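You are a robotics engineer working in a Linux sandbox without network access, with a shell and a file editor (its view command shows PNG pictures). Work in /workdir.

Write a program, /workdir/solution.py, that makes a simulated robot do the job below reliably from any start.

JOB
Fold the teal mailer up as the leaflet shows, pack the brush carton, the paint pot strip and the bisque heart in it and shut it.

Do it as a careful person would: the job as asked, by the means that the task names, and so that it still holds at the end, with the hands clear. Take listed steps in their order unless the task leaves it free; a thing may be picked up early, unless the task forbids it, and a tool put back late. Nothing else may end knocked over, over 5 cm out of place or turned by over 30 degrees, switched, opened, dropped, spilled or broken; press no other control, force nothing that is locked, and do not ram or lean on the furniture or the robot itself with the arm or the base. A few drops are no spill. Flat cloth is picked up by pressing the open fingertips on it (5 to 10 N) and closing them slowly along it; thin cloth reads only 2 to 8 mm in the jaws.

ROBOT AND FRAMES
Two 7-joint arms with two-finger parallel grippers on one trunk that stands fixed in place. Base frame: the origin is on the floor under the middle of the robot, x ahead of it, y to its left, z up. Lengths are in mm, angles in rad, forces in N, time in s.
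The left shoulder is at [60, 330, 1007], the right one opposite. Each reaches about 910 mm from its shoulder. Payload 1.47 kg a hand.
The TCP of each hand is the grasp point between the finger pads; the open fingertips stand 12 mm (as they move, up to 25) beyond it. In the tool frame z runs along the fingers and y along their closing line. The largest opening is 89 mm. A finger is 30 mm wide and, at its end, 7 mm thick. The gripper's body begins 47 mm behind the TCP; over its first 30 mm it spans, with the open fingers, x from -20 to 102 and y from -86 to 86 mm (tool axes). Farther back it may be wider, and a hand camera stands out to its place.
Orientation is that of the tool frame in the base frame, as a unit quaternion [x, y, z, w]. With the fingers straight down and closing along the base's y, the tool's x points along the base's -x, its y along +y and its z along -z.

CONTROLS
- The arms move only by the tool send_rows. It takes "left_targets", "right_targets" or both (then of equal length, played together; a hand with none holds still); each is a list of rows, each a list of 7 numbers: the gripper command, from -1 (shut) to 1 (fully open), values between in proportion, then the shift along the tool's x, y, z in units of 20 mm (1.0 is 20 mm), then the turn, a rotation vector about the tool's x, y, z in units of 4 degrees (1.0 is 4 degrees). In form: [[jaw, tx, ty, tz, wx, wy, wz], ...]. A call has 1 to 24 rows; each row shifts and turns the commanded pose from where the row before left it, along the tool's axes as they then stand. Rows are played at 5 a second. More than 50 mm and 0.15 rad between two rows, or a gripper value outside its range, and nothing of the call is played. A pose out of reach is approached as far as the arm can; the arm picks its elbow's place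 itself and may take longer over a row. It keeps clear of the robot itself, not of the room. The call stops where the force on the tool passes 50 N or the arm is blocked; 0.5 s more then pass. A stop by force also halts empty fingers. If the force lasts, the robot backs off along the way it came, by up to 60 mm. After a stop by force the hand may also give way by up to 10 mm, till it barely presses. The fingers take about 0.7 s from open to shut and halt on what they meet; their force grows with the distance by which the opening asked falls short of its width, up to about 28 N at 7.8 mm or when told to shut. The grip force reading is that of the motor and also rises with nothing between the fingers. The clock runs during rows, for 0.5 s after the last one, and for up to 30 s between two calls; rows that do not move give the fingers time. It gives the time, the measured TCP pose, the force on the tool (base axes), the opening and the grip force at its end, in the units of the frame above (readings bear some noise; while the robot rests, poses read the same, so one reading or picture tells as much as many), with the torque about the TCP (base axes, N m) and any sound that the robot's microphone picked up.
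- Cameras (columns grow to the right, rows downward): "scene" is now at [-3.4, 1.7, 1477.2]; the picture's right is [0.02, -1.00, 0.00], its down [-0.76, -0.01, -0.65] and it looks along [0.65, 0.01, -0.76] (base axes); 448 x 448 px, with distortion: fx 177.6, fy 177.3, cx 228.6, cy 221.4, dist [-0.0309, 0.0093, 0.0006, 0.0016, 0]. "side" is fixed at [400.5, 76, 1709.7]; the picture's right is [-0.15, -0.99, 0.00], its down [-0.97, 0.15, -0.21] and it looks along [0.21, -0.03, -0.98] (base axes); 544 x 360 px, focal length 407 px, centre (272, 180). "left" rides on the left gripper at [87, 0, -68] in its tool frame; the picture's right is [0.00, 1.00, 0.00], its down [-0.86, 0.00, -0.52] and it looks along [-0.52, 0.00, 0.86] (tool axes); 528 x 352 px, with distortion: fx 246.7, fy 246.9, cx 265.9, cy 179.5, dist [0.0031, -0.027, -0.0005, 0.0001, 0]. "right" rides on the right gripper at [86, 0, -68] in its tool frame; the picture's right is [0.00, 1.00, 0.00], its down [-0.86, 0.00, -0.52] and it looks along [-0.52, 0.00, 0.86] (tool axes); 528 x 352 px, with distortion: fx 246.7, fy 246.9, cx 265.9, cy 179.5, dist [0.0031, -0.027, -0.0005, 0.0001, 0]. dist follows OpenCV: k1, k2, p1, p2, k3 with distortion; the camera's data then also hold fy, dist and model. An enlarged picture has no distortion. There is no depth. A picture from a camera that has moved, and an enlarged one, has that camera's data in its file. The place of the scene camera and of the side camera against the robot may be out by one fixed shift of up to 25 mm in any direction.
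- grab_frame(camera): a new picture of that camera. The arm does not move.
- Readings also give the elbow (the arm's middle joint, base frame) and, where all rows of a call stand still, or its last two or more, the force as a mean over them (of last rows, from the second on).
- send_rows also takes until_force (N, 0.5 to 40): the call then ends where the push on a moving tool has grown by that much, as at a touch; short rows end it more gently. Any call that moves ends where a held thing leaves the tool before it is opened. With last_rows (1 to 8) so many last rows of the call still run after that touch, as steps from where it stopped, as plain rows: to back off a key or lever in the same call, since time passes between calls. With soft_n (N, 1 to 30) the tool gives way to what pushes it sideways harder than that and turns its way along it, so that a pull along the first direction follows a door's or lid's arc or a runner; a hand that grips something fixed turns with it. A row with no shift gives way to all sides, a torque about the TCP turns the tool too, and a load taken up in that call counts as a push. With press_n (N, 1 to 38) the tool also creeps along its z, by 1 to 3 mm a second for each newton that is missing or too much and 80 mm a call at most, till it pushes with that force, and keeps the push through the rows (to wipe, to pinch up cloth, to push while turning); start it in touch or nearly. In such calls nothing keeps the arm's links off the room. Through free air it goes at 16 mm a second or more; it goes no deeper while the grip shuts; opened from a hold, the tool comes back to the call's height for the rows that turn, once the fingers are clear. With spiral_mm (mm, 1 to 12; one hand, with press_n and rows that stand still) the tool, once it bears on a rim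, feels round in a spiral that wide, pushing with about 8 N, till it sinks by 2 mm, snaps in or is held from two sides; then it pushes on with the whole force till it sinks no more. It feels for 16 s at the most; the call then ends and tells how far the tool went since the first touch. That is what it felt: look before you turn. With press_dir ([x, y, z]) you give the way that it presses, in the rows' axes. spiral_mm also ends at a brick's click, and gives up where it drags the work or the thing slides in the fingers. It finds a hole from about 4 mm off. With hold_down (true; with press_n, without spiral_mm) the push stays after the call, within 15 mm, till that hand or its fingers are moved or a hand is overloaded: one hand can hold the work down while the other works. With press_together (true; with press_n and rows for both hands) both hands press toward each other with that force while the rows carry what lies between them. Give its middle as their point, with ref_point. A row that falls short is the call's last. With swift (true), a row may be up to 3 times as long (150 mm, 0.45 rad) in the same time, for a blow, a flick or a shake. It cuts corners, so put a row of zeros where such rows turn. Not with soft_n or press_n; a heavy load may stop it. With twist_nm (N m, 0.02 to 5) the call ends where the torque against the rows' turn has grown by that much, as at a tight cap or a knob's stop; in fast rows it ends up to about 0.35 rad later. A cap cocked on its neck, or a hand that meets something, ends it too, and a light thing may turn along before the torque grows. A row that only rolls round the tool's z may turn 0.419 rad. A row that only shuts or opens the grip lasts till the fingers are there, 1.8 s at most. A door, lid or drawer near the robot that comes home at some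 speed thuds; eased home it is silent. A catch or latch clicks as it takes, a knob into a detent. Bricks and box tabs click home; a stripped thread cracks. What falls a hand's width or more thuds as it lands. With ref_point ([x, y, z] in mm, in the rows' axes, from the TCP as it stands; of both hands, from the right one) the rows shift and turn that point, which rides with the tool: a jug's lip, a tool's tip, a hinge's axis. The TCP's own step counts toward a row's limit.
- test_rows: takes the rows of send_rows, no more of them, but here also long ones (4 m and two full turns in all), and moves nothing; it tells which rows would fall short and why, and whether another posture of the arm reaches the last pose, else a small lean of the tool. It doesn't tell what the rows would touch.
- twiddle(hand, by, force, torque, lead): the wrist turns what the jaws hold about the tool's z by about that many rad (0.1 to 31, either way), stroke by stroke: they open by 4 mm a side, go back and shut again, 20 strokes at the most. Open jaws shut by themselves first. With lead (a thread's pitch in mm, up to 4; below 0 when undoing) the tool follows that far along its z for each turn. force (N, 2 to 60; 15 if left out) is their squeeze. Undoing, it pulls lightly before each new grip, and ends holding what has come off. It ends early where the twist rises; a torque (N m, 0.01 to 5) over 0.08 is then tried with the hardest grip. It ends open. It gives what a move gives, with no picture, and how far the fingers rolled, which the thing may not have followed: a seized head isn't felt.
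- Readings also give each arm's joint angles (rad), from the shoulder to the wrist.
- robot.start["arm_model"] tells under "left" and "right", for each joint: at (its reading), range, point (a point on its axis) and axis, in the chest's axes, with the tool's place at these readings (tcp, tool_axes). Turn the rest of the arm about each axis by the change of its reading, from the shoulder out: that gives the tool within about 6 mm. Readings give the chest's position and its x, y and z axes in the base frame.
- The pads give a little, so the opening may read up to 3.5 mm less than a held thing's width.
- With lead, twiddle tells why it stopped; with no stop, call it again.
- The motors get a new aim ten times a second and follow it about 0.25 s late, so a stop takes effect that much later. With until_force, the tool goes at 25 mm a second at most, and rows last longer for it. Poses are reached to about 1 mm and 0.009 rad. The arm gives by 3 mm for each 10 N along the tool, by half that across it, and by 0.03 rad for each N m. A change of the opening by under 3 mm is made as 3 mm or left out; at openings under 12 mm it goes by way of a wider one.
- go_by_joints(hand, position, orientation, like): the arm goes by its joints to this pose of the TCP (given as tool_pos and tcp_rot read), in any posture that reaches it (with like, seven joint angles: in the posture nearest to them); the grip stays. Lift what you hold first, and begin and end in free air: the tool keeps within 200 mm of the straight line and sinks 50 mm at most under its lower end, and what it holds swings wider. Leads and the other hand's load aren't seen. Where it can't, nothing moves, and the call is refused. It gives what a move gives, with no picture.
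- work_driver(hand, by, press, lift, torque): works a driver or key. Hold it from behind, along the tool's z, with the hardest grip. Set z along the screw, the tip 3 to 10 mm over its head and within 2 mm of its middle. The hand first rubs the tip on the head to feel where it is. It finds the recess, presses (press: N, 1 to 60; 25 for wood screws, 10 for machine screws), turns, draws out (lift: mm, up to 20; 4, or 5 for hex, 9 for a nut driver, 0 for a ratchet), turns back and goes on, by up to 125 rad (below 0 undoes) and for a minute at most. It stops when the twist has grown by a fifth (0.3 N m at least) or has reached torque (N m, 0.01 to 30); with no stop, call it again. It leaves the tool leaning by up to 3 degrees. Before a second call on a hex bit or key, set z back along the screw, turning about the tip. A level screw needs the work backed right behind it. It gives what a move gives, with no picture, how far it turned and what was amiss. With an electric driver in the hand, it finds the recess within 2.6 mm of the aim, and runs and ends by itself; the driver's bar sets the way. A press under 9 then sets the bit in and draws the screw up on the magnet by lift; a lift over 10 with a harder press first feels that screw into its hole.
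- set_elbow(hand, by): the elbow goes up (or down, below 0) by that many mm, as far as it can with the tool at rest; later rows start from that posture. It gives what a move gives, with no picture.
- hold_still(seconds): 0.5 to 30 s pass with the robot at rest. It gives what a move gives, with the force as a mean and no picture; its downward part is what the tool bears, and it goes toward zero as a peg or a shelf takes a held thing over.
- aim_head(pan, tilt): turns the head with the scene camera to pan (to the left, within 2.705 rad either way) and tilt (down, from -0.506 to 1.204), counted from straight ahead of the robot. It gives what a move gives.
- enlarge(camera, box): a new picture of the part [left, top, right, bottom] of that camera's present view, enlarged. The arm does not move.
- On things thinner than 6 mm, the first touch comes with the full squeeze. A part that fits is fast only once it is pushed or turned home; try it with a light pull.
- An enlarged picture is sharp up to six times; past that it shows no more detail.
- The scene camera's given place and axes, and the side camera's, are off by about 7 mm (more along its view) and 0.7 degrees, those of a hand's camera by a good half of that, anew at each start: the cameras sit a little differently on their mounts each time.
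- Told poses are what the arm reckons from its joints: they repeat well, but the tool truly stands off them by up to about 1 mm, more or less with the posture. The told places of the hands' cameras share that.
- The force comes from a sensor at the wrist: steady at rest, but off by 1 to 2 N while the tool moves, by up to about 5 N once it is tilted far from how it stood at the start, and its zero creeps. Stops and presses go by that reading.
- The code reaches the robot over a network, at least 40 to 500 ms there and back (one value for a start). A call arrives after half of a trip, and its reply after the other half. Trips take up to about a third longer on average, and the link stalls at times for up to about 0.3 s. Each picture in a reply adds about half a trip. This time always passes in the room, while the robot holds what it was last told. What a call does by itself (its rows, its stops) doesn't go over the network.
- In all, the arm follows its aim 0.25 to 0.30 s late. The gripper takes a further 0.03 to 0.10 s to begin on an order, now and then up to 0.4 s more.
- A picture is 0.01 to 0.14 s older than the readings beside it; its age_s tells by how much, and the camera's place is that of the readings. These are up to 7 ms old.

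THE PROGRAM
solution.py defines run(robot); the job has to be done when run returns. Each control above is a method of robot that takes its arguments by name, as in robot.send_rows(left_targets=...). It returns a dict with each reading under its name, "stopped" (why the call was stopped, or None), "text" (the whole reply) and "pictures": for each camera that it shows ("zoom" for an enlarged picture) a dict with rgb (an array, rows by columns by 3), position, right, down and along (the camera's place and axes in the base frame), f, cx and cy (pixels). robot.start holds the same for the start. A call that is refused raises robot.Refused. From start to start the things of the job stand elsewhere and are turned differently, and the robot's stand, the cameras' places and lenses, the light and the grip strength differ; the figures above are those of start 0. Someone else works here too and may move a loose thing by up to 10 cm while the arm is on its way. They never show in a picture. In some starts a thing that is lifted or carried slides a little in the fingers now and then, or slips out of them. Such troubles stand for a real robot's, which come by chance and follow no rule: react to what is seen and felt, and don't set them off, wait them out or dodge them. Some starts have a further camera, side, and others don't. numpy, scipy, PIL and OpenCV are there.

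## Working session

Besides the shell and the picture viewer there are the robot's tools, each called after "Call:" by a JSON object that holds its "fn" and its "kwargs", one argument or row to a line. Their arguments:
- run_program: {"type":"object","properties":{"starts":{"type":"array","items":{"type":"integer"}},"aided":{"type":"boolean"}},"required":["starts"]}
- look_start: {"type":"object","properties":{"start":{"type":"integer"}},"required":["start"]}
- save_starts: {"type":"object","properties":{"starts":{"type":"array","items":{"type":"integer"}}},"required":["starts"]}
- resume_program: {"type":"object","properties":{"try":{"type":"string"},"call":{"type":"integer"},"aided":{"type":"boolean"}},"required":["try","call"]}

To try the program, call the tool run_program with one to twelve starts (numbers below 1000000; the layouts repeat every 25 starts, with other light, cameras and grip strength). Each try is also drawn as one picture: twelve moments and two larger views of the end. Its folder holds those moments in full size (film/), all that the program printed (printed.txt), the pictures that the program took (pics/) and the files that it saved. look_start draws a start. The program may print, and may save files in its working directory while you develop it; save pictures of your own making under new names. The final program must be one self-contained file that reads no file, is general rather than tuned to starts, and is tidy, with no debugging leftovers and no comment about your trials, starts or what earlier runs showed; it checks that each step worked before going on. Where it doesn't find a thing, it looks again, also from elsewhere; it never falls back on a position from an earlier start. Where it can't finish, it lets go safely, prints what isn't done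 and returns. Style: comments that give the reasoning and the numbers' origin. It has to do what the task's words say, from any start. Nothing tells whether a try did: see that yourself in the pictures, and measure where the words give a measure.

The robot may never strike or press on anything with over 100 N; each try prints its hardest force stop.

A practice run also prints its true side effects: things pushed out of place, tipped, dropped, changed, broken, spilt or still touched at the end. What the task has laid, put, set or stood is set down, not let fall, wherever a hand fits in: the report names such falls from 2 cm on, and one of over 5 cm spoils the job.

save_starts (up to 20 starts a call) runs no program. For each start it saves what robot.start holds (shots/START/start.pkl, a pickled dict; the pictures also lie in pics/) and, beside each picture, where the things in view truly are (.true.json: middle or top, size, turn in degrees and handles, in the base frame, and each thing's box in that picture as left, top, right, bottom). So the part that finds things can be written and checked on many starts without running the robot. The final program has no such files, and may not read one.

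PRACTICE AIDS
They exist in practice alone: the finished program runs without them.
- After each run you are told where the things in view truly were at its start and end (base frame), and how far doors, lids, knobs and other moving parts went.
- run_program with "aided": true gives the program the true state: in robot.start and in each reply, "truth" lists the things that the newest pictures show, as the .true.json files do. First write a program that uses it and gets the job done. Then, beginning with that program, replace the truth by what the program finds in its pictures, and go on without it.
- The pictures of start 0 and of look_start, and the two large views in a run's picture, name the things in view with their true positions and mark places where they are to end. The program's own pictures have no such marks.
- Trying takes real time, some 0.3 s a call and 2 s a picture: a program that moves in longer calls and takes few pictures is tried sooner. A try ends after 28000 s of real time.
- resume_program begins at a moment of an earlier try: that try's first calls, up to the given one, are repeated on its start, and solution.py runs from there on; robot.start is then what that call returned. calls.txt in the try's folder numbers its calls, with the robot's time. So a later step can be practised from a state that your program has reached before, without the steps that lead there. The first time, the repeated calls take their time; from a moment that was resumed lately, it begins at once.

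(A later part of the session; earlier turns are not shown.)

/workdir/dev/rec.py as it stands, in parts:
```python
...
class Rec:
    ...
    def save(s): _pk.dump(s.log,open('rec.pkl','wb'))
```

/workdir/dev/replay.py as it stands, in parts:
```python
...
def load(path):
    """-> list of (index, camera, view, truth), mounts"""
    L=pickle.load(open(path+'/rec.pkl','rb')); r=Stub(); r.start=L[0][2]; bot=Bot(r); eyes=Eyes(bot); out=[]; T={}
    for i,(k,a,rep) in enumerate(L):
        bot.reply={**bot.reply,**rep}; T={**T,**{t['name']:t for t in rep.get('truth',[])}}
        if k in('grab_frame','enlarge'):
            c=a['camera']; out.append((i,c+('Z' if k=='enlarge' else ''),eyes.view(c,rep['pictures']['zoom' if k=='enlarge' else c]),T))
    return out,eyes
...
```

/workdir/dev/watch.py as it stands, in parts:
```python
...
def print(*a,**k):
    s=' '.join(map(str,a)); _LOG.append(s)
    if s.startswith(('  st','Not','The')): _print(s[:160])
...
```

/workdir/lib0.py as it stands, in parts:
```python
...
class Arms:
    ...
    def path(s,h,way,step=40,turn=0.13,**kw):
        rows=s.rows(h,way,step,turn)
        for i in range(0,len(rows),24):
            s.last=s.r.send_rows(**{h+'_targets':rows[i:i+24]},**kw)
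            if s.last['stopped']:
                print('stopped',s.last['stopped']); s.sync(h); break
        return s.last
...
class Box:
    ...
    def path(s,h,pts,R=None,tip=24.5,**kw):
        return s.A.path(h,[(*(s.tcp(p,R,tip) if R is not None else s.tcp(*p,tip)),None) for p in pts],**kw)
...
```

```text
fold the left front ear in
fold the left back ear in
fold the right front ear in
fold the right back ear in
roll the right wall over
roll the left wall over
pack the brush carton
pack the paint pot strip
pack the bisque heart
fold the left wing in
fold the right wing and the tuck flap in
shut the lid
The mailer is folded, packed and shut.

start 423: the program ran to its end; ended at 1068 s after 639 calls; force stops 0; side effects: none; picture: runs/071_start423/film.png
truly, at the start (base frame, mm): teal mailer middle [579.0, -8.0, 751.0], turned -92.0 degrees; brush carton middle [708.0, -322.0, 758.0], turned -90.0 degrees; teal mailer inside top [583.0, -9.0, 753.0], turned -92.0 degrees; paint pot strip middle [664.0, 228.0, 758.0], turned -42.0 degrees; bisque heart middle [548.0, -324.0, 758.0], turned 37.0 degrees; drying fan plug middle [515.0, -472.0, 865.0], turned 0.0 degrees; teal mailer right inner wall middle [574.0, -183.0, 751.0], turned to -0.0 degrees (shut 90.0, open 0.0); teal mailer right wall top middle [575.0, -152.0, 751.0], turned to -0.0 degrees (shut 90.0, open 0.0); teal mailer right front ear middle [504.0, -106.0, 751.0], turned to -0.0 degrees (shut 90.0, open 0.0); teal mailer right outer wall middle [576.0, -120.0, 751.0], turned to -0.0 degrees (shut 90.0, open 0.0); teal mailer left front ear middle [510.0, 93.0, 751.0], turned to -0.0 degrees (shut 90.0, open 0.0); teal mailer left inner wall middle [585.0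, 166.0, 751.0], turned to -0.0 degrees (shut 90.0, open 0.0); teal mailer left wall top middle [584.0, 135.0, 751.0], turned to -0.0 degrees (shut 90.0, open 0.0); teal mailer right back ear middle [649.0, -110.0, 751.0], turned to 0.0 degrees (shut 90.0, open 0.0); teal mailer left outer wall middle [583.0, 104.0, 751.0], turned to -0.0 degrees (shut 90.0, open 0.0); teal mailer front wall middle [506.0, -6.0, 751.0], turned to 0.0 degrees (shut 90.0, open 0.0)
truly, at the end (base frame, mm): teal mailer middle [577.0, 90.0, 751.0], turned -91.0 degrees; brush carton middle [564.0, 89.0, 761.0], turned -92.0 degrees; teal mailer inside top [581.0, 90.0, 753.0], turned -91.0 degrees; paint pot strip middle [601.0, 89.0, 761.0], turned 90.0 degrees; bisque heart middle [583.0, 89.0, 777.0], turned 179.0 degrees; teal mailer left wall top middle [578.0, 170.0, 808.0], turned to 91.1 degrees (shut 90.0, open 0.0); teal mailer right wall top middle [576.0, 10.0, 808.0], turned to 92.6 degrees (shut 90.0, open 0.0); teal mailer left outer wall middle [578.0, 173.0, 780.0], turned to 89.5 degrees (shut 90.0, open 0.0); teal mailer right outer wall middle [576.0, 6.0, 780.0], turned to 89.5 degrees (shut 90.0, open 0.0); teal mailer left front ear middle [552.0, 170.0, 779.0], turned to 89.4 degrees (shut 90.0, open 0.0); teal mailer right front ear middle [550.0, 10.0, 779.0], turned to 89.4 degrees (shut 90.0, open 0.0); teal mailer left inner wall middle [578.0, 166.0, 781.0], turned to 88.2 degrees (shut 90.0, open 0.0); teal mailer right inner wall middle [576.0, 13.0, 781.0], turned to 86.7 degrees (shut 90.0, open 0.0); teal mailer left lid wing middle [579.0, 160.0, 786.0], turned to 94.8 degrees (shut 90.0, open 0.0); teal mailer right lid wing middle [578.0, 18.0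, 786.0], turned to 89.1 degrees (shut 90.0, open 0.0); teal mailer left back ear middle [603.0, 170.0, 778.0], turned to 89.4 degrees (shut 90.0, open 0.0)
truly, parts that move: teal mailer right inner wall turns from 90 (shut) to 0 (open) degrees: -0 at the start, -0 to 109.9 on the way, 86.7 at the end; teal mailer right wall top turns from 90 (shut) to 0 (open) degrees: -0 at the start, -0 to 93.8 on the way, 92.6 at the end; teal mailer right front ear turns from 90 (shut) to 0 (open) degrees: -0 at the start, -4.8 to 163.4 on the way, 89.4 at the end; teal mailer right outer wall turns from 90 (shut) to 0 (open) degrees: -0 at the start, -0 to 90.6 on the way, 89.5 at the end; teal mailer left front ear turns from 90 (shut) to 0 (open) degrees: -0 at the start, -4.8 to 167.7 on the way, 89.4 at the end; teal mailer left inner wall turns from 90 (shut) to 0 (open) degrees: -0 at the start, -0 to 109.2 on the way, 88.2 at the end; teal mailer left wall top turns from 90 (shut) to 0 (open) degrees: -0 at the start, -0 to 99.2 on the way, 91.1 at the end; teal mailer right back ear turns from 90 (shut) to 0 (open) degrees: 0 at the start, -27.9 to 172 on the way, 89.4 at the end
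find the mailer and the things
make room for the work
lift the back wall
fold the back wall up
lift the front wall
fold the front wall up
fold the left front ear in
fold the left back ear in
fold the right front ear in
fold the right back ear in
roll the right wall over
roll the left wall over
pack the brush carton
pack the paint pot strip
pack the bisque heart
fold the left wing in
fold the right wing and the tuck flap in
shut the lid
The mailer is folded, packed and shut.

start 424: the program ran to its end; ended at 873 s after 570 calls; force stops 0; side effects: none; picture: runs/071_start424/film.png
truly, at the start (base frame, mm): teal mailer middle [585.0, 100.0, 751.0], turned -111.0 degrees; brush carton middle [648.0, -120.0, 758.0], turned -10.0 degrees; teal mailer inside top [589.0, 98.0, 753.0], turned -111.0 degrees; paint pot strip middle [834.0, 231.0, 758.0], turned -161.0 degrees; bisque heart middle [560.0, -194.0, 758.0], turned -167.0 degrees; drying fan plug middle [565.0, -372.0, 865.0], turned 0.0 degrees; teal mailer right inner wall middle [522.0, -63.0, 751.0], turned to -0.0 degrees (shut 90.0, open 0.0); drying fan cord middle [588.0, -470.0, 765.0]; teal mailer right wall top middle [533.0, -35.0, 751.0], turned to -0.0 degrees (shut 90.0, open 0.0); teal mailer right back ear middle [617.0, -19.0, 751.0], turned to 0.0 degrees (shut 90.0, open 0.0); teal mailer right lid wing middle [688.0, -39.0, 751.0], turned to 0.0 degrees (shut 90.0, open 0.0); teal mailer right outer wall middle [545.0, -5.0, 751.0], turned to -0.0 degrees (shut 90.0, open 0.0); teal mailer front wall middle [516.0, 126.0, 751.0], turned to 0.0 degrees (shut 90.0, open 0.0); teal mailer left front ear middle [553.0, 219.0, 751.0], turned to -0.0 degrees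 (shut 90.0, open 0.0); teal mailer right front ear middle [482.0, 33.0, 751.0], turned to -0.0 degrees (shut 90.0, open 0.0); teal mailer left outer wall middle [625.0, 204.0, 751.0], turned to -0.0 degrees (shut 90.0, open 0.0)
truly, at the end (base frame, mm): teal mailer middle [601.0, 182.0, 751.0], turned -91.0 degrees; brush carton middle [591.0, 183.0, 761.0], turned 88.0 degrees; teal mailer inside top [605.0, 182.0, 753.0], turned -91.0 degrees; paint pot strip middle [622.0, 180.0, 761.0], turned -91.0 degrees; bisque heart middle [609.0, 181.0, 777.0], turned -91.0 degrees; teal mailer left wall top middle [603.0, 263.0, 809.0], turned to 88.9 degrees (shut 90.0, open 0.0); teal mailer right wall top middle [600.0, 102.0, 808.0], turned to 92.2 degrees (shut 90.0, open 0.0); teal mailer left outer wall middle [603.0, 266.0, 780.0], turned to 89.5 degrees (shut 90.0, open 0.0); teal mailer right outer wall middle [600.0, 99.0, 780.0], turned to 89.5 degrees (shut 90.0, open 0.0); teal mailer left front ear middle [577.0, 263.0, 779.0], turned to 89.3 degrees (shut 90.0, open 0.0); teal mailer left inner wall middle [603.0, 259.0, 781.0], turned to 90.4 degrees (shut 90.0, open 0.0); teal mailer right front ear middle [573.0, 103.0, 779.0], turned to 89.4 degrees (shut 90.0, open 0.0); teal mailer left lid wing middle [605.0, 253.0, 786.0], turned to 93.8 degrees (shut 90.0, open 0.0); teal mailer right inner wall middle [600.0, 106.0, 781.0], turned to 87.1 degrees (shut 90.0, open 0.0); teal mailer right lid wing middle [602.0, 110.0, 786.0], turned to 89.1 degrees (shut 90.0, open 0.0); teal mailer left back ear middle [629.0, 262.0, 778.0], turned to 89.4 degrees (shut 90.0, open 0.0)
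truly, parts that move: teal mailer right inner wall turns from 90 (shut) to 0 (open) degrees: -0 at the start, -0 to 109.7 on the way, 87.1 at the end; teal mailer right wall top turns from 90 (shut) to 0 (open) degrees: -0 at the start, -0 to 92.2 on the way, 92.2 at the end; teal mailer right back ear turns from 90 (shut) to 0 (open) degrees: 0 at the start, -27.9 to 172 on the way, 89.4 at the end; teal mailer right lid wing turns from 90 (shut) to 0 (open) degrees: 0 at the start, 0 to 172 on the way, 89.1 at the end; teal mailer right outer wall turns from 90 (shut) to 0 (open) degrees: -0 at the start, -0 to 90.6 on the way, 89.5 at the end; teal mailer front wall turns from 90 (shut) to 0 (open) degrees: 0 at the start, -1.8 to 137.3 on the way, 89.2 at the end; teal mailer left front ear turns from 90 (shut) to 0 (open) degrees: -0 at the start, -5.5 to 165.4 on the way, 89.3 at the end; teal mailer right front ear turns from 90 (shut) to 0 (open) degrees: -0 at the start, -5.5 to 166.1 on the way, 89.4 at the end
find the mailer and the things
make room for the work
lift the back wall
fold the back wall up
lift the front wall
fold the front wall up
fold the left front ear in
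fold the left back ear in
fold the right front ear in
fold the right back ear in
roll the right wall over
roll the left wall over
pack the brush carton
pack the paint pot strip
pack the bisque heart
fold the left wing in
fold the right wing and the tuck flap in
shut the lid
The mailer is folded, packed and shut.
```

```bash
cd /workdir; mkdir -p keep/src_071 && cp src/p?.py solution.py keep/src_071/; python3 - <<'E'
import glob,json,os
from PIL import Image, ImageDraw
P='/workdir/runs/071_start408/pics/'
fs=sorted(glob.glob(P+'*.png'))
sel=[]
for f in fs:
    if 'zoom' in f or 'scene' in f or 'side' in f: continue
    j=json.load(open(f[:-4]+'.json')); p=j.get('position')
    if p and int(os.path.basename(f)[:3])>400 and abs(p[1]-88)<45 and p[0]<560 and p[2]<990: sel.append(f)
print([os.path.basename(f) for f in sel])
W=Image.new('RGB',(528*3,352))
for i,f in enumerate(sel[-3:]):
    im=Image.open(f).convert('RGB'); ImageDraw.Draw(im).text((4,4),os.path.basename(f),fill='red'); W.paste(im,(i*528,0))
W.save('/tmp/m.png')
E
```

```text
['477_right.png', '505_right.png', '533_right.png']
```

View /tmp/m.png

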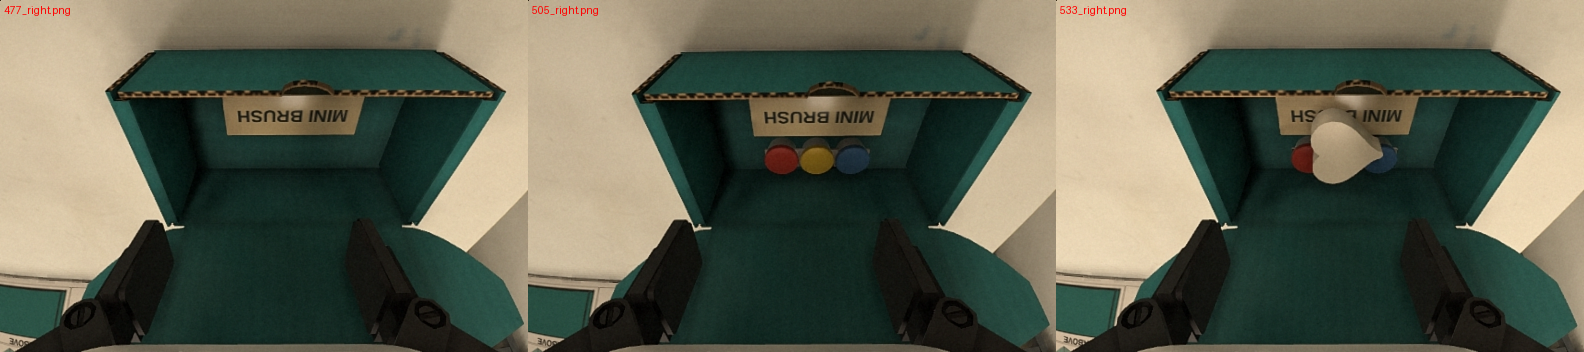

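View /workdir/runs/071_start408/film.png

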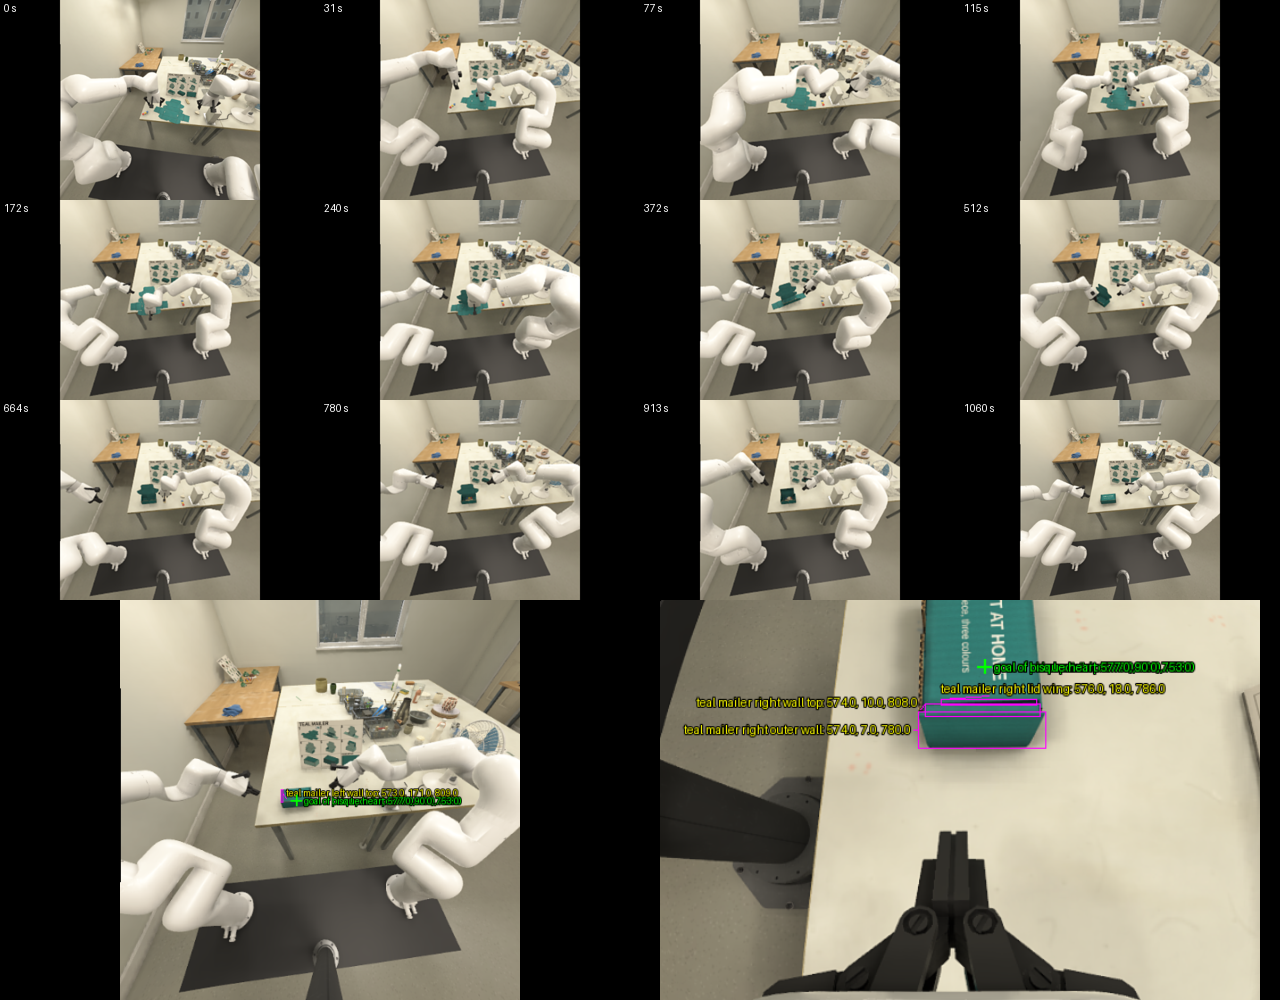

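```bash
cd /workdir && python3 - <<'E'
import glob,os
from PIL import Image, ImageDraw
W=Image.new('RGB',(260*6,260*2))
for i,d in enumerate(sorted(glob.glob('/workdir/runs/071_*'))):
    f=sorted(glob.glob(d+'/pics/*_zoom.png'))[-1]
    im=Image.open(f).convert('RGB').resize((260,260)); ImageDraw.Draw(im).text((4,4),d[-3:],fill='red'); W.paste(im,((i%6)*260,(i//6)*260))
W.save('/tmp/m.png')
E
md5sum solution.py runs/071_start424/solution.py; grep -n -i "start [0-9]\|run [0-9]\|trial\|debug\|TODO" solution.py
```

```text
df096d8f204ece2cff7d52e28707c845  solution.py
df096d8f204ece2cff7d52e28707c845  runs/071_start424/solution.py
```

View /tmp/m.png

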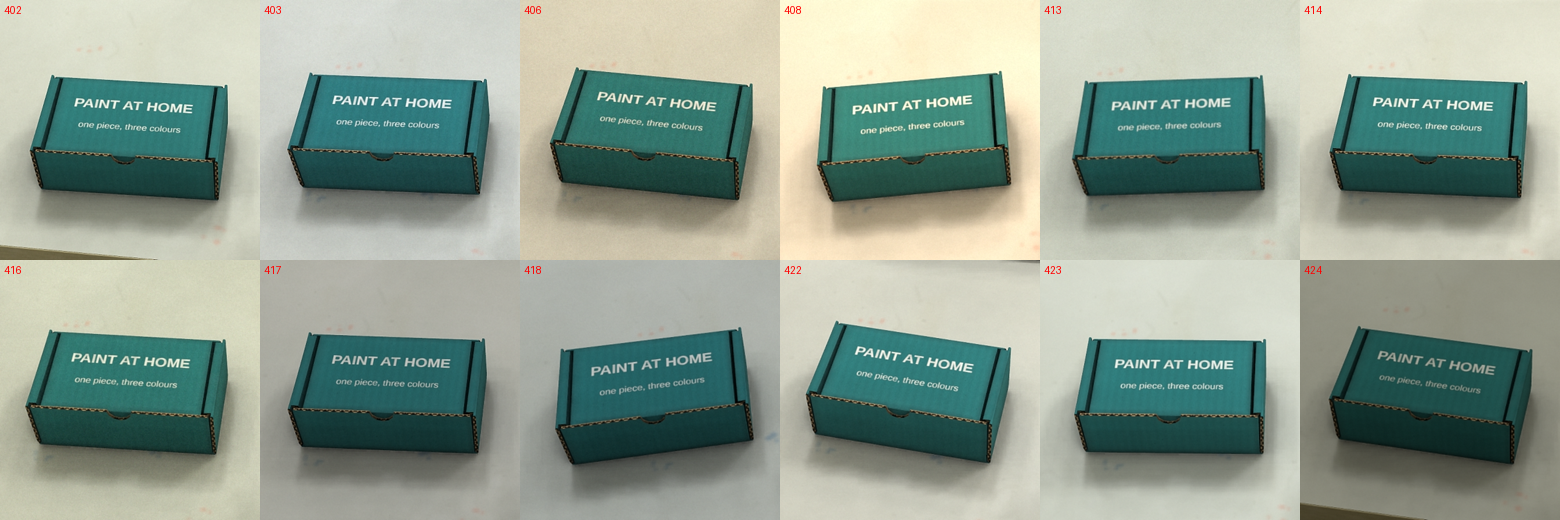

